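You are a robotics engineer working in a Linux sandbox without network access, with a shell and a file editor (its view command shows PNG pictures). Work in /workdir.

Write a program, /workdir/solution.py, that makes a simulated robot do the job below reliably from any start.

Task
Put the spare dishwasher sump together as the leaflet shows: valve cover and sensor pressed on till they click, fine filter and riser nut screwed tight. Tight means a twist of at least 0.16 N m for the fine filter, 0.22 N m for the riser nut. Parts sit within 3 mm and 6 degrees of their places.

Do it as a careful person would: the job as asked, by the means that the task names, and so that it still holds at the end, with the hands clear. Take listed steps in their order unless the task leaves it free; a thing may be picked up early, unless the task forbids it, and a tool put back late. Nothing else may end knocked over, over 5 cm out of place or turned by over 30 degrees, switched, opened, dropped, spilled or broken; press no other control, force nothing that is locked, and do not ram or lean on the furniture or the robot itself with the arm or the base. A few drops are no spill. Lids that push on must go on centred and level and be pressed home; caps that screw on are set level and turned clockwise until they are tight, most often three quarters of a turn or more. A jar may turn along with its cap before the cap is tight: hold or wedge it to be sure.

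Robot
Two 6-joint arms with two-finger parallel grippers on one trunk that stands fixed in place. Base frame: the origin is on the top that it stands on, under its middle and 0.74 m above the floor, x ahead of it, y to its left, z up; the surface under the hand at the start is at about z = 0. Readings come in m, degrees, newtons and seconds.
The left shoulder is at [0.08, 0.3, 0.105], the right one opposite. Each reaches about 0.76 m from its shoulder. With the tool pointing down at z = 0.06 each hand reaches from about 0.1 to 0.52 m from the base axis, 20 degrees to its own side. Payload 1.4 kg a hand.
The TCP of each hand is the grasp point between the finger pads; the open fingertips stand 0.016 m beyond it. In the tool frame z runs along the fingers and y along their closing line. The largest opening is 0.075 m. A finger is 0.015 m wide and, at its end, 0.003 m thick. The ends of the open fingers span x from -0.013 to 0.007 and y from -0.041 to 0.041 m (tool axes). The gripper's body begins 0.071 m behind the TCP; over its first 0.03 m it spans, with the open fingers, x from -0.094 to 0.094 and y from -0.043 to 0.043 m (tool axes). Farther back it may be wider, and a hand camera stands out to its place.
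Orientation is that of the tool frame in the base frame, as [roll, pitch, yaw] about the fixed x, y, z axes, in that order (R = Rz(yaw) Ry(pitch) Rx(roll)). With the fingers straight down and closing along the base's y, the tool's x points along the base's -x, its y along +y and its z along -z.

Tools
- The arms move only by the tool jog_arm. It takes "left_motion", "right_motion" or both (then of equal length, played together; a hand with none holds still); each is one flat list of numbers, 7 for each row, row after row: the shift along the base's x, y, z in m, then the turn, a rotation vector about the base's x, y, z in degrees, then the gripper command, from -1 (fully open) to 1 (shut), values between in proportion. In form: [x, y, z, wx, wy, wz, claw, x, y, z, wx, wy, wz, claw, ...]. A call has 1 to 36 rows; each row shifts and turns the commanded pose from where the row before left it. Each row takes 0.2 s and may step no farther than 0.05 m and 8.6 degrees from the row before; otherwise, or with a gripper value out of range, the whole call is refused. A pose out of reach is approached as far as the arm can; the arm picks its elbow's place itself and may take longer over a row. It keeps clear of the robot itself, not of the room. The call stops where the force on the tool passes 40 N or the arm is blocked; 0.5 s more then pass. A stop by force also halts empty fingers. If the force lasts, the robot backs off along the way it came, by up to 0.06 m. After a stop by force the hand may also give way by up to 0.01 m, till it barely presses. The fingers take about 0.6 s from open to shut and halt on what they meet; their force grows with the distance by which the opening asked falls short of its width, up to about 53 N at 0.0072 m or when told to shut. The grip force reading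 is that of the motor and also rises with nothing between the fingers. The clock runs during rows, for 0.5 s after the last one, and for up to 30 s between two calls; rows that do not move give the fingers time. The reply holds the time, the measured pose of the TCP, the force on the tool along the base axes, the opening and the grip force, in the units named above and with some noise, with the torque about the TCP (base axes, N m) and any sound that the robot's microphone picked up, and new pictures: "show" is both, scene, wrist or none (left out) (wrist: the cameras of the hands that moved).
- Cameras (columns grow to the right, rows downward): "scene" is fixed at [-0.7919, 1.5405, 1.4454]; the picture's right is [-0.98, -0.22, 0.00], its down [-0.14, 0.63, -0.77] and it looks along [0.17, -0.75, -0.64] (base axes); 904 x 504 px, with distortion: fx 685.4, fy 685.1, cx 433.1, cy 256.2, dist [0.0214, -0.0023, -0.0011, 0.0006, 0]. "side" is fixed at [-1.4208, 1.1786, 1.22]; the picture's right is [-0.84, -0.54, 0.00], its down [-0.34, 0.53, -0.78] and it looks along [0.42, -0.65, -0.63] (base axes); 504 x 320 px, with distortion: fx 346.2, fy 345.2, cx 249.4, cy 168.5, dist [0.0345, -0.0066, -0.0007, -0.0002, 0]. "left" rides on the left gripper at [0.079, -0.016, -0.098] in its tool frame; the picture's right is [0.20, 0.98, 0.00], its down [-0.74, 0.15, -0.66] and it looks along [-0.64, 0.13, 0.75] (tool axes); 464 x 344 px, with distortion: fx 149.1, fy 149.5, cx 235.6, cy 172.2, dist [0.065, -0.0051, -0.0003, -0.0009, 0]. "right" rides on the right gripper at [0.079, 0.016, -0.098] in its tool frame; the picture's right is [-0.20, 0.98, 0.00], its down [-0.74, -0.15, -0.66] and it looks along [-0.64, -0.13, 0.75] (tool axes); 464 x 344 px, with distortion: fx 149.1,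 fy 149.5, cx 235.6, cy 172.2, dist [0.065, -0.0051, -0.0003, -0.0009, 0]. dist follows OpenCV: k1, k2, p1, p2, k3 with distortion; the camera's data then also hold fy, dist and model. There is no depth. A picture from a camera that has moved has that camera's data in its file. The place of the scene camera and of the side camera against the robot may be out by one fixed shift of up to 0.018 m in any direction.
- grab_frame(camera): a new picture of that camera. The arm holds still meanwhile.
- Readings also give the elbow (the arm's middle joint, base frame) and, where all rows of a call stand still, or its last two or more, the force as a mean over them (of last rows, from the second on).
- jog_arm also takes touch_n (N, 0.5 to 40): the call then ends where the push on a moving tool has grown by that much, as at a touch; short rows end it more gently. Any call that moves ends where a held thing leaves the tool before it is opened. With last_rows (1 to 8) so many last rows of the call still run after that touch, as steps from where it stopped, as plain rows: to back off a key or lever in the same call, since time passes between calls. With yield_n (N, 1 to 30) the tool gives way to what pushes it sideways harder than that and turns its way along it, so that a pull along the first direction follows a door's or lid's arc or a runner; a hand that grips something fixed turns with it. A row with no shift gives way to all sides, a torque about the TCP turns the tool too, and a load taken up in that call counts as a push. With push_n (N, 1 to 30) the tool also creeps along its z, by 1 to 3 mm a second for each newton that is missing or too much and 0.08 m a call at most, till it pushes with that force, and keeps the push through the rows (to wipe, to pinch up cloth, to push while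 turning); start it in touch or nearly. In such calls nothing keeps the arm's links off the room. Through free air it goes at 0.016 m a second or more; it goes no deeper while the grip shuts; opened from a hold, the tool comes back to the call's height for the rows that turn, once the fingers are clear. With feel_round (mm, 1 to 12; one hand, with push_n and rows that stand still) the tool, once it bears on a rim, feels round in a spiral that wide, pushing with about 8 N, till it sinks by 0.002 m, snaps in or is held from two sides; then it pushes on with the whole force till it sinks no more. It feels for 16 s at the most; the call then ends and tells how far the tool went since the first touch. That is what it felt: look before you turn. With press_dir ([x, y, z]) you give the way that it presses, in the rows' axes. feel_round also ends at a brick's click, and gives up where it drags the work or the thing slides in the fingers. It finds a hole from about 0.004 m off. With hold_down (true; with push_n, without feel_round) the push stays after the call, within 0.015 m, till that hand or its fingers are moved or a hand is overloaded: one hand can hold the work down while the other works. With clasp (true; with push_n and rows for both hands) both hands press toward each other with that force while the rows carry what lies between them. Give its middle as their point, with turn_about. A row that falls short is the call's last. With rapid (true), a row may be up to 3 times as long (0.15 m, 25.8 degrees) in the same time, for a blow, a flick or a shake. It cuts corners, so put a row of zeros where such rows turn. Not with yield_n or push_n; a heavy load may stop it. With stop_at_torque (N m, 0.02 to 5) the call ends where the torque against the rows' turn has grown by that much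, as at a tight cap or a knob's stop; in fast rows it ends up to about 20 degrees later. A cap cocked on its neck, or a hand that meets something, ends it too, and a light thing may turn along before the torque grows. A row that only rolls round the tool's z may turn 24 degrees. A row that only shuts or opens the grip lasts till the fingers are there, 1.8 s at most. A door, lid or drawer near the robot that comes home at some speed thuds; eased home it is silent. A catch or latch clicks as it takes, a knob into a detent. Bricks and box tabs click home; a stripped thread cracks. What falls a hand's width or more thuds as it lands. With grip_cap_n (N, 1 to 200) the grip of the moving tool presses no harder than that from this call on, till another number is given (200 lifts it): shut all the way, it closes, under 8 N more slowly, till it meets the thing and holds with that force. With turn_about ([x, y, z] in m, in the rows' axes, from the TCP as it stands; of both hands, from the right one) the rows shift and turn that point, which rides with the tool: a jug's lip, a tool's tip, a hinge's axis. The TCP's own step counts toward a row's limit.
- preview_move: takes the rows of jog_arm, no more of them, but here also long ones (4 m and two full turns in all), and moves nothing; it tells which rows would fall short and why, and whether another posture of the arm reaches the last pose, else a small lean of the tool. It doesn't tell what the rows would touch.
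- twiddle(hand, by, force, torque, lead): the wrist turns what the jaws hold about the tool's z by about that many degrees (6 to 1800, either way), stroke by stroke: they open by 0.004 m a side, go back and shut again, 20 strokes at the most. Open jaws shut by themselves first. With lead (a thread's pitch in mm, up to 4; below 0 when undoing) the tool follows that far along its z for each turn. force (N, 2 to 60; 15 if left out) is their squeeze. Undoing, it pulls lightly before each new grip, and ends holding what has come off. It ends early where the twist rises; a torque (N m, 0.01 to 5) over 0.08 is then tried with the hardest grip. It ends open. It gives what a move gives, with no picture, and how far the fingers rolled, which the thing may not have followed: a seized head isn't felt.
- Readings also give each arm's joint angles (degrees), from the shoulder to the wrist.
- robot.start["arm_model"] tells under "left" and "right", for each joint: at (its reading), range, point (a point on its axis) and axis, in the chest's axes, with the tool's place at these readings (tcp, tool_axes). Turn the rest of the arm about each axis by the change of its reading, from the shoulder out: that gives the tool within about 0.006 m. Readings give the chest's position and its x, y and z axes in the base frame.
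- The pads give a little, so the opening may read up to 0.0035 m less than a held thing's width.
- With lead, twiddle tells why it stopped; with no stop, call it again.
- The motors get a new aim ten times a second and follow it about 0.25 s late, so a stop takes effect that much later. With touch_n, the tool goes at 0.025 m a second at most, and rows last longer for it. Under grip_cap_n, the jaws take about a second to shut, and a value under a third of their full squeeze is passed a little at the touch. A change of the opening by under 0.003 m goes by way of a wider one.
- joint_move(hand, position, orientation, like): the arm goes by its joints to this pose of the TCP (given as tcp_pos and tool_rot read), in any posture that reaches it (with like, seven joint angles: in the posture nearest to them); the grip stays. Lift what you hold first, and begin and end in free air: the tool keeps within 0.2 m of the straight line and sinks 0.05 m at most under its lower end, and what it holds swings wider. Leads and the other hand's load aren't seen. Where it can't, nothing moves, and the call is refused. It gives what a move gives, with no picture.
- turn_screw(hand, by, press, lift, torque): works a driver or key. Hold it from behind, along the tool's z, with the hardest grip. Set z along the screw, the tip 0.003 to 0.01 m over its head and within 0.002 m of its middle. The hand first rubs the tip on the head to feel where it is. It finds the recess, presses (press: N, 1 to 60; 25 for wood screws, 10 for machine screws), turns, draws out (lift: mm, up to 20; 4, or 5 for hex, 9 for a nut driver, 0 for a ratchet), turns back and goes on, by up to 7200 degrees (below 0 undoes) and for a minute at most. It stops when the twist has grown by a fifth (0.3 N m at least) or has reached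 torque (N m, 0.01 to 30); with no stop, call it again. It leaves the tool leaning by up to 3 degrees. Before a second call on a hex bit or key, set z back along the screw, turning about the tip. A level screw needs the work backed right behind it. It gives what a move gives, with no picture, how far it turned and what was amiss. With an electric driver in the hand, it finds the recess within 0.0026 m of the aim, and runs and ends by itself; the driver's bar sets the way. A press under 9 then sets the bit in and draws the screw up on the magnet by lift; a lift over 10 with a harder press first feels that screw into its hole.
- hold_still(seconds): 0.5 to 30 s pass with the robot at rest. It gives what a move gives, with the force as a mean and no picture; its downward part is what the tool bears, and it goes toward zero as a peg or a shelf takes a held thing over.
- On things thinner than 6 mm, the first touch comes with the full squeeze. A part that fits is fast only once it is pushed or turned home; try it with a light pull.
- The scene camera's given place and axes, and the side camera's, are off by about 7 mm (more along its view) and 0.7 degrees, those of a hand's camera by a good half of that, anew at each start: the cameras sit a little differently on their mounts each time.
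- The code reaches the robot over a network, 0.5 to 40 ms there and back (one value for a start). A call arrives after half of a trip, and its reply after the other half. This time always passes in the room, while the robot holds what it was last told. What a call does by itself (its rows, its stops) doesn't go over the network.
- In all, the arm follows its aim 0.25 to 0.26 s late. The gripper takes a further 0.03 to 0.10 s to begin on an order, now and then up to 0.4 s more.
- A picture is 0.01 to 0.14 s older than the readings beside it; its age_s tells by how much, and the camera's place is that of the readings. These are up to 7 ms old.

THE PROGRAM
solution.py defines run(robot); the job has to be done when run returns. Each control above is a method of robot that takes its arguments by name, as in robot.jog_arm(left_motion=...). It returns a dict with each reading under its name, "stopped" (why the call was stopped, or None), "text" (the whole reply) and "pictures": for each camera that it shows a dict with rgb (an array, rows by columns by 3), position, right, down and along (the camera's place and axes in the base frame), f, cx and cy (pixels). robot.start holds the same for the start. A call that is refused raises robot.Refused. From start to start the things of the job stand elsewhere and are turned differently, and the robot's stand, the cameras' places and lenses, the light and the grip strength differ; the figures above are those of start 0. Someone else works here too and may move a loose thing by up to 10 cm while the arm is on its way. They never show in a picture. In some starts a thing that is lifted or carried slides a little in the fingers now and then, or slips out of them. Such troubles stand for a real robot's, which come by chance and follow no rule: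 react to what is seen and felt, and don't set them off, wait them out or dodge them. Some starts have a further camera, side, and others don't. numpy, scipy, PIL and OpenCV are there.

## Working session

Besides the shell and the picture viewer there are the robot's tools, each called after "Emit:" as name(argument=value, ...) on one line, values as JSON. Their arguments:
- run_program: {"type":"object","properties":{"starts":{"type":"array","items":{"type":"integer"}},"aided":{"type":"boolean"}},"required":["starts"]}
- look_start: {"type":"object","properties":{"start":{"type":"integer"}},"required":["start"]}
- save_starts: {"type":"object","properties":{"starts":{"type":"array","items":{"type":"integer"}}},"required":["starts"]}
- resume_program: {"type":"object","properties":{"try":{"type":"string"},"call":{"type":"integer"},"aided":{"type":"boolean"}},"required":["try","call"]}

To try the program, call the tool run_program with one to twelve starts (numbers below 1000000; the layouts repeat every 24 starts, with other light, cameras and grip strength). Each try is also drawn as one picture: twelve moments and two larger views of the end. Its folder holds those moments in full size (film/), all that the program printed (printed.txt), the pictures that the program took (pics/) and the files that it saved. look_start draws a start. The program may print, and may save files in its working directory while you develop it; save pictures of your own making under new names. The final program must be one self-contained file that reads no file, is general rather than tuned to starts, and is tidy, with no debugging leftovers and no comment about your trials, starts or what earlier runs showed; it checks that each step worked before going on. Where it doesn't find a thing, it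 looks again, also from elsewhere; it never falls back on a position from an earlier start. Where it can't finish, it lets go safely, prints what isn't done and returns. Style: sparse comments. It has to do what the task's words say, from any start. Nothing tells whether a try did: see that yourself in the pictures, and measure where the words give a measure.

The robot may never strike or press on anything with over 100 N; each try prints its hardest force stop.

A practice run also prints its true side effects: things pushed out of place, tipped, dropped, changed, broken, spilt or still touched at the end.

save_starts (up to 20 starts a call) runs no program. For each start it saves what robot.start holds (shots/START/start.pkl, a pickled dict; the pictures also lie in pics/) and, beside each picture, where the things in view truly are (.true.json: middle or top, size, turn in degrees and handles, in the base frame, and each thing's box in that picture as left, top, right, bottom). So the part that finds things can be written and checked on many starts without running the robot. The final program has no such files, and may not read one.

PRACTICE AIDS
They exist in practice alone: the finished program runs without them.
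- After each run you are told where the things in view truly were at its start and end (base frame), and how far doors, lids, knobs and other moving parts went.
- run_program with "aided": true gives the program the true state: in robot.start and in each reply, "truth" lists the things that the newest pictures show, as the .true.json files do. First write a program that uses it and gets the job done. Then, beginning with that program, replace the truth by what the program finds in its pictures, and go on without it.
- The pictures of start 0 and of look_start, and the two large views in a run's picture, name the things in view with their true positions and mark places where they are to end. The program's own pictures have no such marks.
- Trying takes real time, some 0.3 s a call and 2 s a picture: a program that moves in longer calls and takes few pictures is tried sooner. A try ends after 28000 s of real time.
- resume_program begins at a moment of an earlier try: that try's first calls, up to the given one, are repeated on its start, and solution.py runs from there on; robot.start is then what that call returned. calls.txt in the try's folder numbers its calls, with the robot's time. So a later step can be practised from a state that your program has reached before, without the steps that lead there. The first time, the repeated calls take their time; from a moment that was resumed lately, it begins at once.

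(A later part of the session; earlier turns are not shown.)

```bash
cd /workdir && cat src/15_shapes.py src/17_parts.py src/20_view.py
```

```text
class Solid:
    """A box, or an upright drum, between these bounds (mm) of a frame."""

    def __init__(self, xs, ys, zs, drum=False, pose=np.eye(4)):
        bounds = np.array([xs, ys, zs], float) / 1000
        self.pose, self.half, self.drum = pose @ frame(bounds.mean(1)), np.ptp(bounds, axis=1) / 2, drum

    def at(self, pose):
        moved = copy(self)
        moved.pose = pose @ self.pose
        return moved

    @property
    def top(self):
        return self.pose[2, 3] + np.abs(self.pose[2, :3]) @ self.half

    def skin(self):
        """Points along the top and bottom edges."""
        around = np.array([(np.cos(a), np.sin(a)) for a in np.arange(16) * np.pi / 8])
        if not self.drum:
            around /= np.abs(around).max(1, keepdims=True)
        return carry(self.pose, np.array([(*p, z) for p in around for z in (-1, 1)]) * self.half)

    def gap(self, P):
        x, y, z = np.moveaxis(np.abs((P - self.pose[:3, 3]) @ self.pose[:3, :3]), -1, 0)
        x, y = (np.hypot(x, y) - self.half[0],) * 2 if self.drum else (x - self.half[0], y - self.half[1])
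        z = z - self.half[2]
        outside = np.maximum(x, 0) ** 2 + np.maximum(z, 0) ** 2 + (0 if self.drum else np.maximum(y, 0) ** 2)
        return np.sqrt(outside) + np.minimum(np.maximum(np.maximum(x, y), z), 0)

    def blocks(self, P, eye, inset=0.0):
        """Whether the lines from these points to the eye pass through, deeper than the inset."""
        P, way, half = (P - self.pose[:3, 3]) @ self.pose[:3, :3], (eye - P) @ self.pose[:3, :3] + 1e-12, self.half - inset
        enter, leave = np.sort((np.array([[-half], [half]]) - P) / way, axis=0)
        if self.drum:
            a, b, c = ((u[:, :2] * v[:, :2]).sum(1, keepdims=True) for u, v in ((way, way), (P, way), (P, P)))
            root = np.sqrt(np.maximum(b * b - a * (c - half[0] ** 2), 0))
            enter[:, :2], leave[:, :2] = (-b - root) / a, (-b + root) / a
        return np.maximum(enter.max(1), 0) < np.minimum(leave.min(1), 1)


class Heap:
    """What rises to this height from the marked cells of the bench."""

    def __init__(self, marked, step, height):
        outside, inside = (cv2.distanceTransform(m.astype(np.uint8), cv2.DIST_L2, 5) for m in (~marked, marked))
        self.away, self.step, self.height = np.clip((outside - inside) * step, -1, 1), step, height

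    def gap(self, P):
        i, j = np.moveaxis(np.round((P[..., :2] - BENCH[0]) / self.step).astype(int), -1, 0)
        away = self.away[np.clip(i, 0, len(self.away) - 1), np.clip(j, 0, self.away.shape[1] - 1)]
        return np.maximum(away, P[..., 2] - self.height)

    def blocks(self, P, eye, inset=0.0):
        share = (0.65 * self.height - P[:, 2:]) / (eye[2] - P[:, 2:])
        return (share[:, 0] > 0) & (self.gap(P + share * (eye - P)) < -inset)


def drum(radius, zs, x=0, y=0):
    return Solid((x - radius, x + radius), (y - radius, y + radius), zs, True)


def fence(outer, inner, zs):
    (a, b), (c, d) = outer, inner
    return [Solid(xs, ys, zs) for xs, ys in (((c, a), (-b, b)), ((-a, -c), (-b, b)),
                                             ((-a, a), (d, b)), ((-a, a), (-b, -d)))]


def nearby(solids, point, reach):
    return [solid for solid in solids if solid.gap(point) < reach]


def gap(solids, P):
    return reduce(np.minimum, (solid.gap(P) for solid in solids), np.full(P.shape[:-1], 1.0))


def hidden(solids, P, eye, lead=0.0, inset=0.0):
    """Which points the solids hide, leaving out the first stretch of the way to the eye."""
    P = P + lead * unit(eye - P)
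    return reduce(np.logical_or, (solid.blocks(P, eye, inset) for solid in solids), np.zeros(len(P), bool))


# An edge is a row: point, direction, and the colour that grows to its left as seen (zeros for any change).
BRIGHT, ANY = np.full(3, 1 / 3), np.zeros(3)


def edges_along(corners, spacing, colour=BRIGHT):
    rows = []
    for a, b in zip(np.array(corners[:-1], float), np.array(corners[1:], float)):
        for t in np.linspace(0.12, 0.88, int(norm(b - a) / spacing) + 2):
            rows.append(np.r_[(a + t * (b - a)) / 1000, unit(b - a), colour])
    return np.array(rows)


def circle(radius, z, colour, x=0, y=0):
    n = int(18 + 1.2 * radius)
    c, s = np.cos(np.arange(n) * 2 * np.pi / n), np.sin(np.arange(n) * 2 * np.pi / n)
    return np.c_[(radius * np.c_[c, s, 0 * c] + [x, y, z]) / 1000, -s, c, 0 * c, np.tile(colour, (n, 1))]


def oblong(a, b, z, colour, x=0, y=0, spacing=12):
    turn = [(1, -1), (1, 1), (-1, 1), (-1, -1), (1, -1)]
    return edges_along([(x + i * a, y + j * b, z) for i, j in turn], spacing, colour)


class Shape:
    """What a thing fills and which edges it shows, in its own frame."""

    def __init__(self, solids, lines=()):
        self.solids = solids
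        self.lines = np.vstack([np.zeros((0, 9)), *lines])
        self.height = max(solid.top for solid in solids)
        self.radius = max(solid.half[:2].max() for solid in solids)
        self.skin = np.vstack([solid.skin() for solid in solids])

    def at(self, pose):
        return [solid.at(pose) for solid in self.solids]

    def outline(self, eye):
        return self.lines[:0]

    def edges(self, eye):
        rows = np.vstack([self.lines, self.outline(eye)])
        return rows[~hidden(self.solids, rows[:, :3], eye, 0.002, 0.0002)]


class Turned(Shape):
    """A stack of drums, each (radius, bottom, top) in mm."""

    def __init__(self, steps, colour, lines=(), extras=()):
        super().__init__([drum(r, zs) for r, *zs in steps] + list(extras), lines)
        self.steps, self.colour = np.array(steps, float), colour
        self.rims = np.vstack([circle(r, z, colour) for r, *zs in steps for z in zs])

    def outline(self, eye):
        rows = [self.rims]
        for (r, low, high), way in product(self.steps, (-1, 1)):
            a = np.arctan2(eye[1], eye[0]) + way * np.arccos(min(1, r / 1000 / norm(eye[:2])))
            rows.append(edges_along([(r * np.cos(a), r * np.sin(a), z) for z in (low, high)], 5, self.colour))
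        rows = np.vstack(rows)
        aside = 0.0004 * unit(cross(eye - rows[:, :3], rows[:, 3:6]))
        left, right = (hidden(self.solids[:len(self.steps)], rows[:, :3] + a, eye, -0.1) for a in (aside, -aside))
        side = left * 1 - right
        rows[:, 3:6] *= side[:, None]
        return rows[side != 0]


class Ball(Turned):
    def edges(self, eye):
        middle = UP * self.radius
        R = Rotation.align_vectors([unit(eye - middle)], [UP])[0].as_matrix()
        rows = circle(1000 * self.radius, 0, self.colour)
        return np.c_[middle + rows[:, :3] @ R.T, rows[:, 3:6] @ R.T, rows[:, 6:]]


WELL, RISER, SEAT, SOCKET = (0, 42), (20, -48), (-28, -12), (-30, -58)
SUMP = Shape(
    [Solid((-62, 62), (-92, 92), (0, 39.5)), *fence((62, 92), (54, 82), (0, 61.5)),
     *fence((62, 92), (58, 88), (0, 65.7)), Solid((62, 120), (-55, 65), (0, 56)), Solid((-88, -62), (-64, -36), (0, 36)),
     drum(10, (0, 81), *RISER), drum(17, (0, 52.3), *RISER), drum(11, (0, 49.3), *SEAT), drum(8.4, (0, 47.3), *SOCKET)],
    [circle(26.8, 39.7, -BRIGHT, *WELL), circle(8.9, 49.3, -BRIGHT, *SEAT), circle(11, 49.3, BRIGHT, *SEAT),
     circle(5.45, 47.3, -BRIGHT, *SOCKET), circle(8.4, 47.3, BRIGHT, *SOCKET), circle(7.3, 81.2, -BRIGHT, *RISER),
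     oblong(62, 92, 65.8, BRIGHT), oblong(58.2, 88.1, 65.8, -BRIGHT), oblong(54, 82.1, 61.6, -BRIGHT)])


TIP = 0.016
# A finger's cuts from the tip up (mm): place along the tool, its back edge, its thickness.
FINGER = np.array([(16, -6, 2.5), (8, -11, 4), (0, -17, 5.5), (-13, -29, 8), (-25, -38, 13), (-38, -48, 19),
                   (-50, -66, 25), (-58, -90, 26), (-72, -90, 26)]) / 1000


def finger_cut(cut, width, way, count=2):
    z, back, thick = cut
    return [(x, way * (width / 2 + y), z) for x in np.linspace(back, 0.006, count) for y in (0, thick)]
# A paint is a range of hues (degrees), a range of colour depths and, if given, the most light.
PLAIN, RED, GREEN = ((0, 360), (0, 0.19)), ((-25, 15), (0.7, 9)), ((115, 170), (0.45, 9))
CLOTHS = {RED: ((-25, 24), (0.17, 9)), GREEN: ((115, 170), (0.17, 9))}
TRAYS = [(((58, 105), (0.13, 0.6)), Shape([Solid((-110, 110), (-100, 100), (0, 4)), *fence((110, 100), (106, 96), (0, 14)),
                                          drum(9.5, (0, 12), -70, -63), drum(8, (0, 7), -70, 61)])),
         (((-150, -105), (0.2, 0.9)), Shape([Solid((-110, 110), (-100, 100), (0, 4)), *fence((110, 100), (106, 96), (0, 16)),
                                              Solid((72, 78), (-75, 75), (0, 12)), Solid((-16, -10), (-75, 75), (0, 12)),
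                                              drum(15, (0, 12), -75, 0)]))]


UPRIGHT, LYING, INVERTED = 0, 90, 180


class Part:
    """A loose part: its looks, its place in the sump's frame, and how it is held and put in (mm, N, N m)."""

    def __init__(self, name, shape, paint, home, grip, depth, width, entry, rims=(), squeeze=60, rests=(UPRIGHT,),
                 folds=24, turn=0, drop=0, lean=(0, 0), draw=(0, 0), clicks=False, torque=0, leeway=2.8):
        self.name, self.shape, self.paint, self.squeeze, self.rests, self.folds = name, shape, paint, squeeze, rests, folds
        self.home, self.grip = flat(np.array(home) / 1000, rad(turn)), frame(np.array(grip) / 1000)
        self.depth, self.width, self.entry, self.leeway = np.array([depth, width, entry, leeway]) / 1000
        self.rims, self.drop = np.array(rims) / 1000, frame(UP * drop / 1000, rot(rad([*lean, 0])))
        self.draw, self.clicks, self.torque = np.r_[draw, 0] / 1000, clicks, torque
        self.pose, self.unseen_at, self.done = None, np.zeros(3), False

    @property
    def middle(self):
        return carry(self.pose, UP * self.shape.height / 2)

    @property
    def tilt(self):
        return deg(np.arccos(np.clip(self.pose[2, 2], -1, 1)))

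    def laid(self, spot, yaw, stance):
        """The pose in which the part, in this stance and then turned, rests on this spot."""
        pose = frame(spot, rot(UP * yaw) @ stance) @ frame(-UP * self.shape.height / 2)
        return frame(UP * (spot[2] - carry(pose, self.shape.skin)[:, 2].min())) @ pose

    def holds(self, tilts):
        """Poses of the gripping hand in the part's frame, tilted from its axis by these angles."""
        holds = []
        for tilt, yaw in product(rad(tilts), rad([90, -90] if self.folds == 1 else [0])):
            depth = np.interp(abs(tilt), rad([0, 35, 60, 90, 130]), [self.depth, self.depth - 0.003, 0.003, 0.005, 0.0008])
            holds.append(self.grip @ hand_pose((0, 0, 0), yaw, tilt) @ frame(UP * (depth - TIP)))
        return np.array(holds)

    def spins(self, pose):
        """The poses in which the part looks the same."""
        if self.folds > 2:
            pose = pose @ flat((0, 0, 0), np.arctan2(pose[2, 1], pose[2, 0] + 1e-6))
        return pose @ np.array([flat((0, 0, 0), 2 * np.pi * k / self.folds) for k in range(self.folds)])


def parts():
    red, orange, yellow, green, blue = 0.7 * np.array([(1, -1, 0), (1, 0, -1), (0.3, 0.7, -1), (-1, 1, 0), (-1, 0, 1)])
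    seal = Turned([(15.5, 0, 1.4), (16.8, 1.4, 6.3), (15.5, 6.3, 7.7)], red, [circle(11.7, 7, -red)])
    sensor = Turned([(4.6, 0, 7), (8, 7, 17.6), (6.6, 17.6, 19)], green, [circle(3.9, 19, -green)])
    cover = Turned([(14.9, 0, 15), (14, 15, 16)], yellow, [circle(11.5, 0, -BRIGHT)])
    plate = Shape([Solid((-57, 57), (-87, 87), (0, 1.9)), Solid((-37.6, -29.8), (-29, 3.4), (0, 19.5))],
                  [oblong(57, 87, 2, BRIGHT, spacing=8), circle(24.5, 2, -BRIGHT, *WELL), circle(12, 2, -BRIGHT, *RISER),
                   *(oblong(a, 16.2, z, -BRIGHT, -33.7, -12.8, 5) for a, z in ((3.9, 2), (3.4, 19.8)))])
    nut = Turned([(17.6, 0, 1), (18.6, 1, 17), (17.6, 17, 18)], ANY, [circle(11.5, z, -BRIGHT) for z in (0, 18)])
    mesh = Turned([(24, 0, 50), (29.6, 50, 52.5), (26.7, 52.5, 67.5)], ANY, [circle(20.4, 67.5, -BRIGHT)])
    strainer = Turned([(18.5, 0, 31), (25.2, 31, 33.5)], blue, [oblong(16, 3.5, z, ANY, spacing=3) for z in (33.6, 50)],
                      [Solid((-16, 16), (-3.5, 3.5), (33.5, 49.9))])
    anyhow = UPRIGHT, LYING, INVERTED
    return [Part("riser seal", seal, RED, (*RISER, 52.7), (0, 14, 3.8), 3, 6, 87, squeeze=12,
                 drop=27.3, lean=(20, 0), draw=(0, 3), leeway=8),
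            Part("valve ball", Ball([(7.8, 0, 15.6)], orange), ((43, 72), (0.8, 9)), (*SEAT, 40.2), (0, 0, 7.8), 6, 16, 50,
                 squeeze=30, drop=8.5, leeway=4),
            Part("water sensor", sensor, GREEN, (*SOCKET, 41.3), (0, 0, 13), 5, 16, 47.5, [47.5], 40, anyhow, clicks=True),
            Part("valve cover", cover, ((76, 100), (0.6, 9)), (*SEAT, 42.8), (0, 0, 9), 6, 30, 57, [50.2], 40, anyhow,
                 clicks=True),
            Part("sieve plate", plate, PLAIN, (0, 0, 61.6), (-33.7, -12.8, 12), 8, 9, 83, [82.2], folds=1,
                 drop=6.3, lean=(2.5, -2.5), draw=(-2.5, -2.5), leeway=1.5),
            Part("riser nut", nut, ((0, 360), (0, 0.25), 4.6), (*RISER, 63.6), (0, 0, 10), 7, 37.4, 81, [81], rests=(UPRIGHT, LYING),
                 drop=10, torque=0.22),
            Part("fine filter", mesh, PLAIN, (*WELL, 14.3), (0, 0, 61), 7, 53.4, 63.6, [63.6, 39.7], rests=anyhow,
                 drop=3, torque=0.16),
            Part("coarse strainer", strainer, ((-150, -110), (0.5, 9)), (*WELL, 51.3), (0, 0, 43), 8, 7, 82, [82], 40,
                 (UPRIGHT, LYING), folds=2, turn=90)]
def camera_pose(picture):
    return frame(picture["position"], mended(np.transpose([picture[k] for k in ("right", "down", "along")])))


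class View:
    """A hand camera's picture, with the pose that it was truly taken from."""

    def __init__(self, arm, arms, reply):
        picture = reply["pictures"][arm.side]
        self.arm, self.q, self.width = arm, arm.angles(reply), reply[arm.side + "_grip_width"]
        self.others = [(other, other.angles(reply)) for other in arms if other is not arm]
        self.colours = np.asarray(picture["rgb"], np.float32)
        self.focus = np.array([picture["f"], picture.get("fy", picture["f"])])
        self.centre = np.array([picture["cx"], picture["cy"]])
        self.dist = np.array(picture.get("dist", np.zeros(5)), float)
        self.slop = np.zeros(6)
        self.update()

    def update(self):
        self.pose = nudged(self.arm.true(self.q) @ self.arm.mount, self.slop)
        self.hand = self.pose @ inv(self.arm.mount)
        self.eye = self.pose[:3, 3]

    def local(self, P):
        return (P - self.eye) @ self.pose[:3, :3]

    def pixels(self, X):
        k1, k2, p1, p2, _ = self.dist
        depth = np.maximum(X[..., 2], 0.38 * np.hypot(X[..., 0], X[..., 1]))
        x, y = X[..., 0] / depth, X[..., 1] / depth
        r2 = x * x + y * y
        k = 1 + k1 * r2 + k2 * r2 * r2
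        return np.stack([x * k + 2 * p1 * x * y + p2 * (r2 + 2 * x * x),
                         y * k + 2 * p2 * x * y + p1 * (r2 + 2 * y * y)], -1) * self.focus + self.centre

    def project(self, P):
        return self.pixels(self.local(np.asarray(P)))

    def shows(self, P, screens=()):
        """Which of these points neither the robot nor these solids hide."""
        uv = self.project(P)
        seen = sample(self.open, uv[None], cv2.INTER_NEAREST, cv2.BORDER_CONSTANT)[0] if len(P) else np.zeros(0)
        return (seen > 0) & (self.local(P)[:, 2] > 0.02) & ~hidden(screens, P, self.eye, 0.003)

    def pixel_size(self, P):
        """How much of a level surface one pixel covers at these points."""
        X = self.local(P)
        size = X[..., 2] * norm(X, axis=-1) / np.maximum(self.eye[2] - P[..., 2], 1e-3) / self.focus[0]
        return np.where(X[..., 2] > 0.02, size, np.inf)

    @cached_property
    def open(self):
        """The pixels that the robot itself leaves free."""
        free = np.zeros(self.colours.shape[:2], np.uint8)
        free[3:-3, 3:-3] = 1
        hulls = [finger_cut(a, self.width, way) + finger_cut(b, self.width, way)
                 for a, b in zip(FINGER, FINGER[1:]) for way in (-1, 1)]
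        for hull in hulls + [list(product((-0.09, 0.008), (-0.06, 0.06), (-0.063, -0.14)))]:
            cv2.fillConvexPoly(free, cv2.convexHull(self.project(carry(self.hand, hull)).round().astype(np.int32)), 0)
        balls = [ball for arm, q in self.others for ball in zip(*arm.body(q, 0.075))]
        for middle, radius in balls + list(zip(*self.arm.body(self.q, self.width)))[:5]:
            uv = self.local(middle + max(radius, 0.008) * SPHERE)
            uv = self.pixels(uv[uv[:, 2] > 0.01])
            if len(uv) > 2:
                cv2.fillConvexPoly(free, cv2.convexHull(uv.astype(np.int32)), 0)
        return cv2.erode(free, np.ones((3, 3), np.uint8))

    @cached_property
    def light(self):
        return np.log(self.colours.mean(-1) + 8)

    @cached_property
    def tints(self):
        logs = np.log(blur(self.colours, 1.0) + 4)
        return logs[..., 0] - logs[..., 1], logs[..., 1] - logs[..., 2]

    def paint(self, hues, depths, lightest=9):
        """The pixels whose hue (degrees) and depth of colour lie in these ranges."""
        depth, hue = cv2.cartToPolar(*self.tints, angleInDegrees=True)
        return (((hue - hues[0]) % 360 <= hues[1] - hues[0]) & (depth >= depths[0]) & (depth < depths[1])
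                & (self.light < lightest)).astype(np.float32)

    @cached_property
    def wood(self):
        a, b = self.tints
        brown = (a > 0.25) & (a < 0.95) & (b > 0.12) & (b < 0.9) & (a < 2.2 * b + 0.1) & (b < 1.35 * a)
        return cv2.erode((brown & (self.light > 3.3)).astype(np.uint8), np.ones((5, 5), np.uint8))


def lattice(low, high, step, z=0.0):
    xs, ys = np.arange(low[0], high[0], step), np.arange(low[1], high[1], step)
    return np.stack(np.broadcast_arrays(xs[:, None], ys[None, :], z), -1)
```

```bash
cd /workdir && cat src/35_fit.py src/36_find.py src/50_scene.py
```

```text
def trace(view, rows, reach):
    """Where these edges really lie in the picture, their normals there, and how clear they are."""
    uv = view.project(rows[:, :3])
    along = unit(view.project(rows[:, :3] + 1e-4 * rows[:, 3:6]) - uv)
    normal = along[:, ::-1] * [1, -1]
    steps = np.arange(-reach - 0.5, reach + 0.51, 0.5)
    profile = np.mean([sample(view.colours, (uv + a * along)[:, None] + steps[:, None] * normal[:, None],
                              cv2.INTER_CUBIC) for a in (-0.8, 0, 0.8)], 0)
    change = profile[:, 2:] - profile[:, :-2]
    slope = np.where(rows[:, 6:].any(1)[:, None], np.einsum("nsc,nc->ns", change, rows[:, 6:]),
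                     norm(change, axis=-1) / 1.7)
    peak = np.clip((slope * np.exp(-0.5 * (steps[1:-1] / reach) ** 2)).argmax(1), 1, len(steps) - 4)
    a, b, c = (slope[np.arange(len(rows)), peak + k] for k in (-1, 0, 1))
    shift = 0.25 * (a - c) / np.minimum(a - 2 * b + c, -1e-6)
    clear = np.clip(b / (profile.mean((1, 2)) + 20) / 0.1, 0, 1) ** 2 * (np.abs(shift) < 0.6)
    return uv + (steps[peak + 1] + np.clip(shift, -0.6, 0.6))[:, None] * normal, normal, clear


def visible_edges(shape, pose, view, screens):
    rows = shape.edges(carry(inv(pose), view.eye))
    seen = np.c_[carry(pose, rows[:, :3]), rows[:, 3:6] @ pose[:3, :3].T, rows[:, 6:]]
    keep = view.shows(seen[:, :3], screens)
    return rows[keep, :3], seen[keep]


Fit = namedtuple("Fit", "pose share merit")


def fit(shape, pose, views, spread, reaches=(4, 2.5, 1.5), screens=(), about=None):
    """The pose near this one at which the shape's edges meet the pictures'."""
    about = frame(pose[:3, 3]) if about is None else about
    basis, x, start = np.kron(np.eye(2), about[:3, :3]) * spread, np.zeros(6), pose
    basis[:3] += skew(about[:3, 3] - pose[:3, 3]) @ basis[3:]
    for reach in reaches:
        marks = [(view, P, *trace(view, rows, reach)) for view in views
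                 for P, rows in [visible_edges(shape, pose, view, screens)] if len(P)]
        if sum(len(mark[1]) for mark in marks) < 8:
            return Fit(pose, 0.0, -np.inf)
        clear = np.concatenate([mark[-1] for mark in marks])
        for softness in (reach / 2, reach / 4, reach / 4):
            miss, J = [], []
            for view, P, target, normal, _ in marks:
                P = carry(pose, P)
                uv = view.project(P)
                slope = ((view.project(P + 1e-5 * np.eye(3)[:, None]) - uv) * normal).sum(-1).T / 1e-5
                miss.append(((uv - target) * normal).sum(1))
                J.append(np.c_[slope, cross(P - pose[:3, 3], slope)] @ basis)
            miss, J = np.concatenate(miss), np.vstack(J)
            weighted = J.T * clear / (softness ** 2 + miss ** 2) / 2
            x -= np.linalg.solve(weighted @ J + np.eye(6), weighted @ miss + x)
            pose = nudged(start, basis @ x)
    met = (clear > 0.3) & (np.abs(miss) < 0.8)
    return Fit(pose, met.mean(), met.sum() - 0.4 * len(met))


def top_view(views, grid, image=lambda view: view.colours):
    """The median of what the views show at these points, and how many show each."""
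    layers = []
    for view in views:
        uv = view.project(grid)
        seen = sample(view.open, uv, cv2.INTER_NEAREST, cv2.BORDER_CONSTANT) & (view.pixel_size(grid) < 0.004)
        if seen.any():
            layer = sample(image(view), uv).reshape(grid.shape[:2] + (-1,))
            layers.append(np.where(seen[..., None], layer, np.float32(np.inf)))
    layers = np.sort(layers, axis=0)
    count = np.isfinite(layers[..., :1]).sum(0)
    middle = np.take_along_axis(layers, np.stack([np.maximum(count - 1, 0) // 2, count // 2]), 0).mean(0)
    return np.where(count > 0, middle, 0), count[..., 0]


def search(shape, views, height=0.0, step=0.003):
    """The level pose at which the shape's edges stand out most in the top views."""
    levels, scores = np.round(shape.lines[:, 2] / 0.008), 0
    r = int(norm(shape.lines[:, :2], axis=1).max() / step) + 3
    yaws = rad(np.arange(0, 360, 3))
    for level in np.unique(levels):
        rows = shape.lines[levels == level]
        grid = lattice(*BENCH, step, height + rows[:, 2].mean())
        layer = np.log(top_view(views, grid)[0] @ BRIGHT + 20).astype(np.float32)
        slopes = np.dstack([np.tanh(g / 0.1) for g in np.gradient(blur(layer, 0.8))])
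        slopes, found = np.pad(slopes, ((r, r), (r, r), (0, 0))), np.zeros((len(yaws),) + layer.shape, np.float32)
        for total, yaw in zip(found, yaws):
            R = rot(UP * yaw)
            places = np.round(rows[:, :3] @ R.T / step).astype(int) + r
            lefts = cross(UP, rows[:, 3:6] @ R.T) * rows[:, 6:].sum(1, keepdims=True)
            kernel = np.zeros((2 * r + 1, 2 * r + 1, 2), np.float32)
            np.add.at(kernel, (places[:, 0], places[:, 1]), lefts[:, :2])
            total += cv2.matchTemplate(slopes, kernel, cv2.TM_CCORR)
        scores = scores + found
    k, i, j = np.unravel_index(scores.argmax(), scores.shape)
    return flat((*grid[i, j, :2], height), yaws[k])
def closest(views, point, screens=(), count=6):
    showing = [view for view in views if norm(view.eye - point) < 0.5 and view.shows(point[None], screens)[0]]
    return sorted(showing, key=lambda view: norm(view.eye - point))[:count]


def coverage(views, grid, paint):
    """How much of what the views show at these points has this paint."""
    painted = total = np.zeros(grid.shape[:-1])
    for view in views:
        uv = view.project(grid)
        weight = sample(view.open, uv, cv2.INTER_NEAREST, cv2.BORDER_CONSTANT) / np.maximum(view.pixel_size(grid), 0.002) ** 2
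        painted, total = painted + weight * sample(view.paint(*paint), uv), total + weight
    return (painted / (total + 2e4)).astype(np.float32)


def morphed(marked, *steps):
    """The mask after growing (above 0) or shrinking by each of these numbers of cells."""
    marked = marked.astype(np.uint8)
    for cells in steps:
        disc = cv2.getStructuringElement(cv2.MORPH_ELLIPSE, (2 * abs(cells) + 1,) * 2)
        marked = (cv2.dilate if cells > 0 else cv2.erode)(marked, disc)
    return marked > 0


def outlines(marked):
    return cv2.findContours(marked.T.astype(np.uint8), cv2.RETR_EXTERNAL, cv2.CHAIN_APPROX_NONE)[0]


def walls(views, known):
    """The walls and the leaflet: the broad colourless things behind the work."""
    grid = lattice(*BENCH, 0.004)
    plain = (coverage(views, grid, ((0, 360), (0.2, 9))) < 0.5) & (gap(known, grid + 0.02 * UP) > 0.03)
    behind = np.cumprod(morphed(plain, 2, -14, 12)[::-1], 0)[::-1] * (grid[..., 0] > 0.12)
    return Heap(morphed(morphed(behind, 5) & plain, 2), 0.004, 1.0)


def cloth(views, paint):
    dyed = morphed(coverage(views, lattice(*BENCH, 0.003, 0.03), paint) > 0.35, -1, 5, -4)
    broad = [line[..., ::-1].copy() for line in outlines(dyed) if cv2.contourArea(line) > 300]
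    marked = cv2.drawContours(np.zeros(dyed.shape, np.uint8), broad, -1, 1, cv2.FILLED)
    return Heap(morphed(marked, 9, -8), 0.003, 0.055)


def tray(views, paint):
    """The pose of the tray that has this paint, if it shows."""
    grid = lattice(*BENCH, 0.002, 0.012)
    for line in outlines(morphed(coverage(views, grid, paint) > 0.45, -1, 3, -2)):
        middle, size, turn = cv2.minAreaRect(line)
        if 85 < min(size) and max(size) < 130:
            return flat((*0.002 * np.array(middle) + BENCH[0], 0), wrap(rad(turn), np.pi / 2))


def blobs(part, views, grid, known):
    """The spots of the grid, clear of the known things, over which the part's paint makes the best blots of its size."""
    radius, ring = part.shape.radius, part.paint in (RED, PLAIN)
    apart = norm(lattice((-20, -20), (21, 21), 1), axis=-1) * (grid[1, 0, 0] - grid[0, 0, 0])
    inside = (apart < 0.9 * radius) & (apart >= 0.65 * radius * ring)
    around = (apart > radius + 0.004) & (apart < radius + 0.014) | (apart < 0.45 * radius * (part.paint is RED))
    painted = coverage(views, grid + UP * part.shape.height * (0.9 if ring else 0.6), part.paint)
    score = cv2.filter2D(painted, -1, inside / inside.sum() - around / around.sum(), borderType=cv2.BORDER_REPLICATE)
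    peaks = (score == cv2.dilate(score, np.ones((11, 11), np.uint8))) & (score > 0.15)
    points = grid[peaks][np.argsort(-score[peaks])]
    return points[gap(known, points + 0.01 * UP) > 0.004]


def painted(part, pose, views, screens):
    """The share of the part's side that shows its paint."""
    turn = np.linspace(0, 2 * np.pi, 12, endpoint=False)
    P = np.vstack([np.c_[0.8 * r * np.cos(turn), 0.8 * r * np.sin(turn), 0 * turn + (low + high) / 2]
                   for r, low, high in part.shape.steps / 1000])
    P = carry(pose, P)
    shares = [sample(view.paint(*part.paint), view.project(P)[None])[0, view.shows(P, screens)] for view in views]
    return np.concatenate(shares + [[0]]).mean()


def stance(part, spot, views, screens, leeway, tilts):
    """How the part stands, lies or leans at about this spot; in doubt, upright."""
    shape, fits = part.shape, []
    for tilt in tilts:
        spread = [0.006, 0.006, leeway, *[0.25 if tilt % 90 else 0.03] * 2, 0.3 * (tilt == LYING)]
        fits += [fit(shape, part.laid(spot, yaw, tipped(tilt)), views, spread, (6, 3, 2, 1.5), screens)
                 for yaw in rad(range(0, 360 if tilt % 180 else 1, 40))]
    pose = max(fits, key=lambda found: found.merit * (1.3 if found.pose[2, 2] > 0.8 and found.merit > 0 else 1)).pose
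    if part.folds == 2:
        fits = [fit(shape, pose @ flat((0, 0, 0), spin), views, [0.0005] * 3 + [0.01] * 3, (1.5,), screens)
                for spin in rad(range(0, 180, 6))]
        pose = max(fits, key=lambda found: found.merit).pose
    return fit(shape, pose, views, [0.003, 0.003, leeway, 0.05, 0.05, 0.03], (2, 1.5), screens)
# Poses of the left hand (place, yaw, pitch, roll) that show the bench and bend every joint; the right one mirrors them.
SURVEY = [((0.3, 0.21, 0.135), -20, 0, 0), ((0.31, 0.2, 0.135), 70, 0, 0), ((0.22, 0.19, 0.15), 55, 0, 0),
          ((0.21, 0.225, 0.13), -10, 0, -28), ((0.25, 0.17, 0.17), -35, 28, 0), ((0.2, 0.2, 0.125), -35, 0, 28),
          ((0.18, 0.15, 0.105), -55, 0, 0), ((0.22, 0.19, 0.15), -135, 0, 0), ((0.3, 0.2, 0.135), -110, -25, 0)]
TABLE = Solid((-2000, 2000), (-2000, 2000), (-100, 0))
ON_TABLE = [0.004, 0.004, 0.0007, 0.003, 0.003, 0.03]


class Scene(Rig):
    """What stands where on the bench, as the hand cameras have seen it."""

    def __init__(self, robot):
        super().__init__(robot)
        self.parts = parts()
        self.seal, self.plate = self.parts[0], self.parts[4]
        self.sump, self.walls, self.cloths, self.trays = None, [], [], {}
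        self.views = [View(arm, self.arms, robot.start) for arm in self.arms]

    def things(self, *but):
        solids = [] if self.sump is None else SUMP.at(self.sump)
        for shape, pose in [*self.trays.items()] + [(p.shape, p.pose) for p in self.parts if p not in but]:
            solids += [] if pose is None else shape.at(pose)
        return solids

    def obstacles(self, *but):
        return self.furniture + self.walls + self.cloths + self.things(*but) + [TABLE]

    def screens(self, point, *but):
        return nearby(self.things(*but) + self.cloths, point, 0.15)

    def tour(self, stops):
        """Takes a picture from each of these postures that can be reached."""
        views = []
        for arm in self.arms[::-1]:
            postures = [q for owner, q in stops if owner is arm]
            while postures:
                q = postures.pop(int(np.argmin([np.abs(q - arm.q).max() for q in postures])))
                with suppress(NoWay):
                    self.claim(arm, q)
                    views += self.snap(arm)
        return views

    def sweep(self):
        x, y = self.sump[:2, 3]
        places = (-0.16, -0.36), (0.06, -0.33), (-0.15, -0.15), (0.08, -0.15), (0, 0), (-0.1, 0.25), (0.06, 0.25)
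        return self.tour([stop for dx, dy in places for stop in self.viewpoints(np.array([x + dx, y + dy, 0.01]))])

    def survey(self):
        for (x, y, z), yaw, pitch, roll in SURVEY:
            goals = {a: hand_pose((x, a.sign * y, z), *rad([a.sign * yaw, pitch, a.sign * roll])) for a in self.arms}
            paths = {arm: np.linspace(arm.q, arm.reach(goal)[0], 20) for arm, goal in goals.items()}
            count = max(int(arm.pace(path, 0.2)[-1]) + 1 for arm, path in paths.items())
            if self.jog({arm: arm.rows(path, 0.2, count) for arm, path in paths.items()}):
                raise Trouble("an arm met something while looking round")
            self.views += self.snap(*self.arms)
        calibrate(self.arms, self.views, True)
        self.sump = fit(SUMP, search(SUMP, self.views), self.views[4:], ON_TABLE).pose
        self.walls = [walls(self.views, self.things())]
        self.views += self.sweep()
        calibrate(self.arms, self.views, False)
        self.chart(self.views)
        if any(part.pose is None for part in self.parts):
            self.take_stock(self.sweep())

    def chart(self, views):
        """Places everything that these views show."""
        self.sump = fit(SUMP, self.sump, closest(views, self.sump[:3, 3] + 0.05 * UP, count=10), ON_TABLE).pose
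        self.trays = {shape: tray(views, paint) for paint, shape in TRAYS}
        self.walls, self.cloths = [walls(views, self.things())], [cloth(views, paint) for paint in CLOTHS.values()]
        self.take_stock(views)

    def take_stock(self, views):
        """Looks in these views for the loose parts that are missing, or no longer where they were."""
        for part in sorted(self.parts, key=lambda part: -part.shape.radius):
            if not part.done and (part.pose is None or self.gone(part, views)):
                self.spot(part, views)
                if part.pose is not None and self.gone(part, views):
                    part.pose = None

    def gone(self, part, views):
        """Whether the last of these views that shows the part's place well shows nothing of it there."""
        screens, skin = self.screens(part.middle, part), carry(part.pose, part.shape.skin)
        clear = [view for view in views if norm(view.eye - part.middle) < 0.35 and view.shows(skin, screens).mean() > 0.7]
        return bool(clear) and part is not self.plate and painted(part, part.pose, clear[-1:], screens) < 0.1

    def find_sump(self):
        """Looks where the sump is now; what is fitted goes with it."""
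        fitted = [part for part in self.parts if part.done]
        screens = [solid for part in fitted for solid in part.shape.at(part.pose)]
        views = self.tour(self.viewpoints(self.sump[:3, 3] + 0.05 * UP, height=0.14))
        seen = fit(SUMP, self.sump, views, ON_TABLE, screens=screens)
        if seen.share < 0.5:
            views += self.sweep()
            pose = search(SUMP, views)
            pose = flat(pose[:3, 3], heading(self.sump) + wrap(heading(pose) - heading(self.sump), np.pi))
            seen = fit(SUMP, pose, closest(views, pose[:3, 3] + 0.05 * UP, count=10), ON_TABLE)
        note('find_sump', round(seen.share, 2), 1000 * offset(self.sump, seen.pose))
        for part in fitted:
            part.pose = seen.pose @ inv(self.sump) @ part.pose
        self.sump = seen.pose

    def find(self, part, point):
        """Looks for the part round this point, then all over the bench."""
        part.pose, place = None, carry(self.sump @ part.home, UP * part.shape.height / 2)
        views = self.tour(self.viewpoints(point, 3, screens=self.screens(point)))
        self.take_stock(views)
        if part.pose is None and part is not self.plate and norm((point - place)[:2]) < 0.05:
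            with suppress(Trouble):
                self.perch(part, closest(views, place, count=1), 0.72)
        if any(other.pose is None for other in self.parts):
            self.take_stock(views + self.sweep())
        note('find', part.name, None if part.pose is None else (1000 * part.middle, part.tilt))
        if part.pose is None:
            raise Trouble(f"the {part.name} is nowhere to be seen")

    def sump_in(self, views, screens=()):
        """Where the sump is as the hand that took these views sees it."""
        screens = [*screens] + [solid for part in self.parts if part.pose is not None for solid in part.shape.at(part.pose)]
        seen = fit(SUMP, self.sump, views, ON_TABLE, (4, 2, 1.5), screens)
        note('sump', round(seen.share, 2), 1000 * offset(self.sump, seen.pose))
        if seen.share < 0.4:
            raise Trouble("the sump is not where it was")
        return seen.pose

    def perch(self, part, views, least=0.45):
        """Sets how high and how level the part sits at its place."""
        sump = self.sump_in(views)
        home, screens = sump @ part.home, self.screens(sump[:3, 3], part)
        fits = [fit(part.shape, frame(UP * z) @ home, views, [0.0007, 0.0007, 0.002] + [0.015 + 4 * z] * 3, (4, 2, 1.5), screens)
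                for z in np.arange(0, part.entry - part.home[2, 3], 0.003)[:11]]
        seen = max(fits, key=lambda seen: seen.share - 10 * seen.pose[2, 3])
        note('place', part.name, round(seen.share, 2), 1000 * offset(home, seen.pose), tru(self, part.name),
             part is self.plate or round(painted(part, seen.pose, views, screens), 2))
        if seen.share < least or part is not self.plate and painted(part, seen.pose, views, screens) < 0.45:
            raise Trouble("it is not at its place")
        part.pose = self.sump @ inv(sump) @ seen.pose

    def floor(self, P):
        """The height of what a thing at these points would rest on."""
        heights = [0 * P[..., 0]]
        for shape, pose in [*self.trays.items(), (SUMP, self.sump), (self.plate.shape, self.plate.pose)]:
            if pose is not None:
                base = shape.solids[0].at(pose)
                heights.append(base.top * (base.gap(P * [1, 1, 0] + UP * base.pose[2, 3]) < 0.0005))
        return np.max(heights, 0)

    def rested(self, part, pose):
        """The pose put flat on the table or tray, if it is nearly so."""
        lowest = carry(pose, part.shape.skin)[:, 2].min()
        floor, tilt = self.floor(pose[:3, 3]), np.arccos(np.clip(pose[2, 2], -1, 1))
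        if abs(wrap(tilt, np.pi)) < 0.15 and part is not self.plate:
            pose = nudged(pose, np.r_[0, 0, 0, cross(pose[:3, 2], UP) * np.sign(pose[2, 2])])
            lowest = carry(pose, part.shape.skin)[:, 2].min()
        return frame(UP * (floor - lowest)) @ pose if lowest < floor + 0.0035 and part is not self.plate else pose

    def spot(self, part, views):
        """Sets the part's pose from these views, or to None."""
        part.pose, best = None, 0.45
        if part is self.plate:
            for pose in (search(part.shape, views, height) for height in (0.016, 0.072)):
                screens = self.screens(pose[:3, 3])
                found = fit(part.shape, pose, closest(views, pose[:3, 3] + 0.02 * UP, screens, 8),
                            [0.005, 0.005, 0.006, 0.06, 0.06, 0.04], (6, 4, 2, 1.5), screens)
                if found.share > 0.55:
                    part.pose = found.pose
                    break
            return
        grid, known = lattice(*BENCH, 0.003), self.walls + [drum(60, (0, 900)), Solid((-900, 0), (-900, 900), (0, 900))]
        grid[..., 2] = self.floor(grid)
        known += [heap for paint, heap in zip(CLOTHS, self.cloths) if paint is part.paint]
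        if part.paint[0] == PLAIN[0]:
            known += self.things() + [Solid((-62, 62), (-92, 92), (0, 200)).at(self.sump)]
            known += [Solid((-200, 60), (-60, 60), (0, 200)).at(frame(arm.foot)) for arm in self.arms]
            known += [] if self.plate.pose is None else [Solid((-57, 57), (-87, 87), (-30, 90)).at(self.plate.pose)]
        leaning = (25, 55) + (125, 155) * (INVERTED in part.rests)
        for lift, leeway, tilts, doubt in ((0, 0.001, part.rests, 0), (0.01, 0.005, part.rests, 0.04),
                                           (0.006, 0.006, leaning, 0.08), (0.025, 0.006, part.rests, 0.1)):
            for point in blobs(part, views, grid + UP * lift, known)[:2 if tilts is leaning else 4]:
                screens = self.screens(point, part)
                near = closest(views, point + UP * part.shape.height, screens)
                found = stance(part, point, near, screens, leeway, tilts)
                free = gap(known, carry(found.pose, UP * part.shape.height / 2)) > 0.004
                note('spot', part.name, lift, 1000 * point, round(found.share, 2), round(painted(part, found.pose, near, screens), 2), found.pose[2, 2])
                if found.share - doubt > best and free and painted(part, found.pose, near, screens) > 0.35:
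                    part.pose, best = self.rested(part, found.pose), found.share - doubt
                if best > 0.52:
                    return
```

```bash
cd /workdir && cat src/60_handling.py
```

```text
Way = namedtuple("Way", "cost arm hold hand q opening")
HOVER, PLAY = 0.032, 0.012
RIGHTING = np.array([-57, -54, -51, 51, 54, 57])


class Handler(Scene):
    """Plans grasps and moves parts about."""

    def ways(self, part, poses, holds, lift=HOVER, extra=0.0, opening=None):
        """For each arm and hold, the easiest way to have the part in one of these poses."""
        hands = poses[:, None] @ holds
        solids = nearby([s for s in self.obstacles(part) if s not in self.cloths], poses[0, :3, 3], 0.3)
        ways, opening = [], min(OPEN, opening or part.width + PLAY)
        for arm in self.arms:
            q, found = arm.solve(hands)
            found &= arm.slack(q) > rad(3)
            cost = np.full(found.shape, np.inf)
            if found.any():
                above, reached = arm.reach(frame(UP * lift) @ hands[found], q[found])
                gaps = self.gaps(arm, np.array([q[found], above]), solids, opening).min(0)
                soft = self.gaps(arm, q[found], self.cloths, opening)
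                lean = norm(offset(arm.true(above), hands[found])[:, 3:], axis=1)
                strain = np.exp(-arm.slack(q[found]) / 0.1) + 8 * lean + 2 * (1 + hands[found][:, 2, 2])
                crowding = 0.05 * (np.exp(-gaps / 0.005) + np.exp(-np.maximum(soft, -0.012) / 0.008)).sum(1)
                cost[found] = np.where(reached & (gaps.min(1) > 0.0003) & (lean < 0.25), strain + crowding, np.inf)
            cost += np.reshape(extra, (-1, 1))
            ways += [Way(cost[i, j], arm, holds[j], hands[i, j], q[i, j], opening) for j, i in enumerate(cost.argmin(0))]
        return ways

    def homeward(self, part):
        """The holds with which the part can be put in its place, and the ways to do so."""
        holds = part.holds(range(-35, 36, 7) if isinstance(part.shape, Ball) else [0])
        homes = part.spins(self.sump @ part.home) @ part.drop
        return holds, self.ways(part, homes, holds, part.entry + 0.008 - homes[0, 2, 3])

    def clearings(self, part, near):
        """Level spots with room for the part and a hand, the handiest for both arms first."""
        if part is self.plate:
            return [pose[:3, 3] + UP * 0.014 for pose in self.trays.values() if pose is not None][::-1]
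        points = lattice((0.12, -0.5), (0.42, 0.5), 0.02, 0.007).reshape(-1, 3)
        standing = [solid for solid in self.obstacles(part) if isinstance(solid, Heap) or solid.top > 0.005]
        room = gap(standing, points) - part.shape.radius
        reach = np.max([norm(points - arm.foot, axis=1) for arm in self.arms], 0)
        merit = np.minimum(room, 0.04) - 0.5 * np.maximum(reach - 0.37, 0) - 0.02 * norm(points - near, axis=1)
        spots = []
        for i in np.argsort(-merit):
            if room[i] > 0.015 and len(spots) < 8 and all(norm(points[i] - spot) > 0.04 for spot in spots):
                spots.append(np.r_[points[i, :2], self.floor(points[i])])
        return spots

    def stopover(self, part, rest, tilts, onward):
        """Ways to pick the part and to set it down, resting thus, where the onward step is easy."""
        holds, options = part.holds(tilts), []
        picks = self.ways(part, part.spins(part.pose), holds)
        leans = range(-18, 19, 3) if abs(part.tilt - rest) > 40 else [0]
        for spot in self.clearings(part, part.middle) if min(pick.cost for pick in picks) < np.inf else []:
            poses, extra = [], []
            for yaw, tilt in product(rad(range(0, 360, 15)), {rest, -rest}):
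                if yaw == 0 or part.folds <= 2 or rest == LYING:
                    cost = onward(part.laid(spot, yaw, tipped(tilt)))
                poses += [part.laid(spot, yaw, tipped(tilt + lean)) for lean in leans]
                extra += [cost + 0.3 * abs(lean) for lean in leans]
            pair = cheapest(picks, self.ways(part, np.array(poses), holds, extra=extra))
            options += [pair] * bool(price(pair) < np.inf)
            if len(options) > 2:
                break
        return min(options, key=price, default=None)

    def plan(self, part):
        """Ways to pick the part and to put it down, and whether that is at its place or a stopover."""
        holds, homes = self.homeward(part)

        def direct(pose):
            return cheapest(self.ways(part, part.spins(pose), holds), homes)

        def righting(pose):
            return min(way.cost for way in self.ways(part, part.spins(pose), part.holds(RIGHTING)))

        if part.tilt < 40:
            if price(direct(part.pose)) < np.inf:
                return *direct(part.pose), True
            pair = self.stopover(part, UPRIGHT, range(-35, 36, 7), lambda pose: price(direct(pose)))
        elif part.tilt < 140:
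            pair = (self.stopover(part, UPRIGHT, RIGHTING, lambda pose: price(direct(pose)))
                    or self.stopover(part, LYING, np.r_[-126:-53:12, 54:127:12], righting))
        else:
            pair = self.stopover(part, LYING, RIGHTING + 90 * np.sign(RIGHTING), righting)
        return pair and (*pair, False)

    def pick(self, part, way, slide=np.zeros(3)):
        """Takes the part this way, coming in and going out by the slide; tells whether it was still there."""
        arm, part.pose = way.arm, way.hand @ inv(way.hold)
        arm.opening = way.opening
        self.claim(arm, arm.reach(frame(slide + UP * HOVER) @ way.hand, way.q)[0])
        seen = fit(part.shape, part.pose, self.snap(arm), [0.004, 0.004, 0.0003, 0.002, 0.002, 0.03],
                   (6, 3, 1.5), self.screens(part.middle, part))
        note('hover', part.name, round(seen.share, 2), 1000 * offset(part.pose, seen.pose))
        if seen.share > 0.35:
            part.pose = seen.pose
        elif norm(part.middle - part.unseen_at) > 0.005:
            part.unseen_at = part.middle
            self.find(part, part.middle)
            return False
        hand = part.pose @ way.hold
        self.glide(arm, frame(slide) @ backed(hand, 0.014))
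        self.settle(arm, frame(slide) @ backed(hand, 0.014))
        self.lower(arm, frame(slide) @ hand)
        note('down', 1000 * offset(arm.pose, hand))
        if offset(hand, arm.pose)[2] < 0.007 and slide.any():
            self.glide(arm, hand, 0.025)
        self.settle(arm, hand)
        if offset(hand, arm.pose)[2] > 0.005:
            raise Trouble("the fingers came down on something")
        self.grasp(arm, part.squeeze)
        note('grip', arm.width, self.reply[arm.side + '_grip_force'], 1000 * offset(arm.pose, hand))
        if norm(offset(hand, arm.pose)[:2]) > 0.007:
            raise Trouble("the fingers caught something else")
        held = inv(arm.pose) @ part.pose
        held[1, 3] -= (held @ way.hold)[1, 3]
        arm.stance = part.pose[:3, :3]
        self.take(arm, part, held)
        if slide.any() and self.glide(arm, frame(slide + UP * 0.003) @ hand, 0.03) or self.rise(arm, HOVER):
            raise Trouble("it did not come along")
        return True

    def grasp(self, arm, force):
        opening = arm.opening
        self.squeeze(arm, force)
        if not max(0.003, opening - PLAY - 0.007) < arm.width < opening - 0.002:
            raise Trouble("the fingers missed it")

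    def take(self, arm, part, held):
        part.pose, arm.held = None, held
        arm.load = np.c_[carry(held, part.shape.skin), 0 * part.shape.skin[:, 0]]

    def inspect(self, arm, part, views):
        seen = fit(part.shape, arm.pose @ arm.held, views, [0.0015, 0.001, 0.001, 0.04, 0.06, 0.03], (4, 2, 1.5),
                   about=arm.pose @ frame(UP * (TIP - part.depth)))
        note('inhand', round(seen.share, 2), 1000 * offset(arm.held, inv(arm.pose) @ seen.pose), arm.width, slid(self, arm, part, seen.pose))
        if seen.share < 0.4 or arm.width < 0.4 * part.width:
            raise Trouble("it has slipped in the fingers")
        self.take(arm, part, inv(arm.pose) @ seen.pose)

    def release(self, arm, part):
        part.pose, arm.held, arm.load = arm.pose @ arm.held, None, None
        self.spread(arm, arm.width + 0.009)

    def set_down(self, part, way):
        arm, pose = way.arm, way.hand @ inv(way.hold)
        self.claim(arm, arm.reach(frame(UP * HOVER) @ way.hand, way.q)[0])
        hand = pose @ inv(arm.held)
        self.glide(arm, frame(UP * 0.012) @ hand)
        self.lower(arm, frame(-UP * 0.0015) @ hand)
        note('setdown', 1000 * offset(hand, arm.pose), part.name, tru(self, part.name))
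        self.release(arm, part)
        self.rise(arm, HOVER)
        if part.tilt < 3 and arm.stance[2, 2] > 0.99:
            part.pose = self.rested(part, part.pose)
        else:
            self.find(part, part.middle)

    def lay_aside(self, arm, part):
        """Sets the held part down as it lay before, wherever there is room for it."""
        for spot in self.clearings(part, arm.pose[:3, 3]):
            yaws, lifts = np.transpose(list(product(rad(range(0, 360, 15)), (0, 0.003, 0.008))))
            poses = np.array([part.laid(spot + UP * lift, yaw, arm.stance) for yaw, lift in zip(yaws, lifts)])
            way = self.ways(part, poses, inv(arm.held)[None], HOVER, 2000 * lifts, arm.width + PLAY)[self.arms.index(arm)]
            if way.cost < np.inf:
                return self.set_down(part, way)
        raise Trouble(f"there is no room to set the {part.name} down")

    def covered(self, part):
        """Whether a cloth may hang over the part."""
        rim = carry(part.pose, part.shape.skin) * [1, 1, 0] + UP * (part.pose @ part.grip)[2, 3]
        return part is not self.plate and gap(self.cloths, rim).min() < 0.003

    def extract(self, part):
        """Takes the part out of a tight spot by any grip that fits, and lays it aside."""
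        skin, covered, options = carry(part.pose, part.shape.skin), self.covered(part), []
        levels = [max(skin[:, 2].min() + 0.0025, part.middle[2] - 0.004)]
        if part.tilt < 20 and part.shape.height > 0.03 or part.tilt > 25 and part is self.seal:
            levels.append(skin[:, 2].max() - 0.009)
        for yaw, play, level in product(heading(part.pose) + rad(range(0, 360, 15)), (0.005, 0.011), levels):
            (ahead, side, _), gripped = rot(UP * yaw).T, skin[skin[:, 2] > level]
            width, before, after = (np.ptp(gripped @ rot(UP * (yaw + turn))[:, 1]) for turn in (0, -0.1, 0.1))
            if width + play > OPEN:
                continue
            tip = (gripped @ ahead).mean() * ahead + ((gripped @ side).max() - width / 2) * side + UP * (level + 0.004)
            holds = inv(part.pose) @ [hand_pose(tip, yaw, pitch) @ frame(UP * (0.004 - TIP)) for pitch in rad([0, -20, 20])]
            extra = 0.003 / play + max(0, 4 * (abs(after - before) + 2 * width - before - after) / width)
            ends = self.ways(part, part.pose[None], holds, extra=extra, opening=width + play)
            if not covered:
                options += [(way.cost, way, np.zeros(3)) for way in ends]
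            for slide in np.outer([-0.03, -0.018, 0.018, 0.03] * bool(covered), ahead):
                gain = (gap(self.cloths, skin + slide) - gap(self.cloths, skin)).mean() / norm(slide)
                if gain > 0.3 and gap(self.things(part), skin + slide + UP * 0.002).min() > 0.001:
                    starts = self.ways(part, (frame(slide) @ part.pose)[None], holds, opening=width + play)
                    options += [(end.cost + 2 * start.cost - 4 * gain, end, slide) for start, end in zip(starts, ends)]
        cost, way, slide = min(options, key=lambda option: option[0], default=(np.inf, None, None))
        if cost == np.inf:
            raise Trouble("no hand can take it from where it lies")
        note('extract', cost, way.opening, deg(hand_yaw(way.hand)), slide * 1000)
        if self.pick(part, way, slide):
            self.lay_aside(way.arm, part)


def price(pair):
    return pair[0].cost + pair[1].cost


def cheapest(picks, puts):
    return min(zip(picks, puts), key=price)
```

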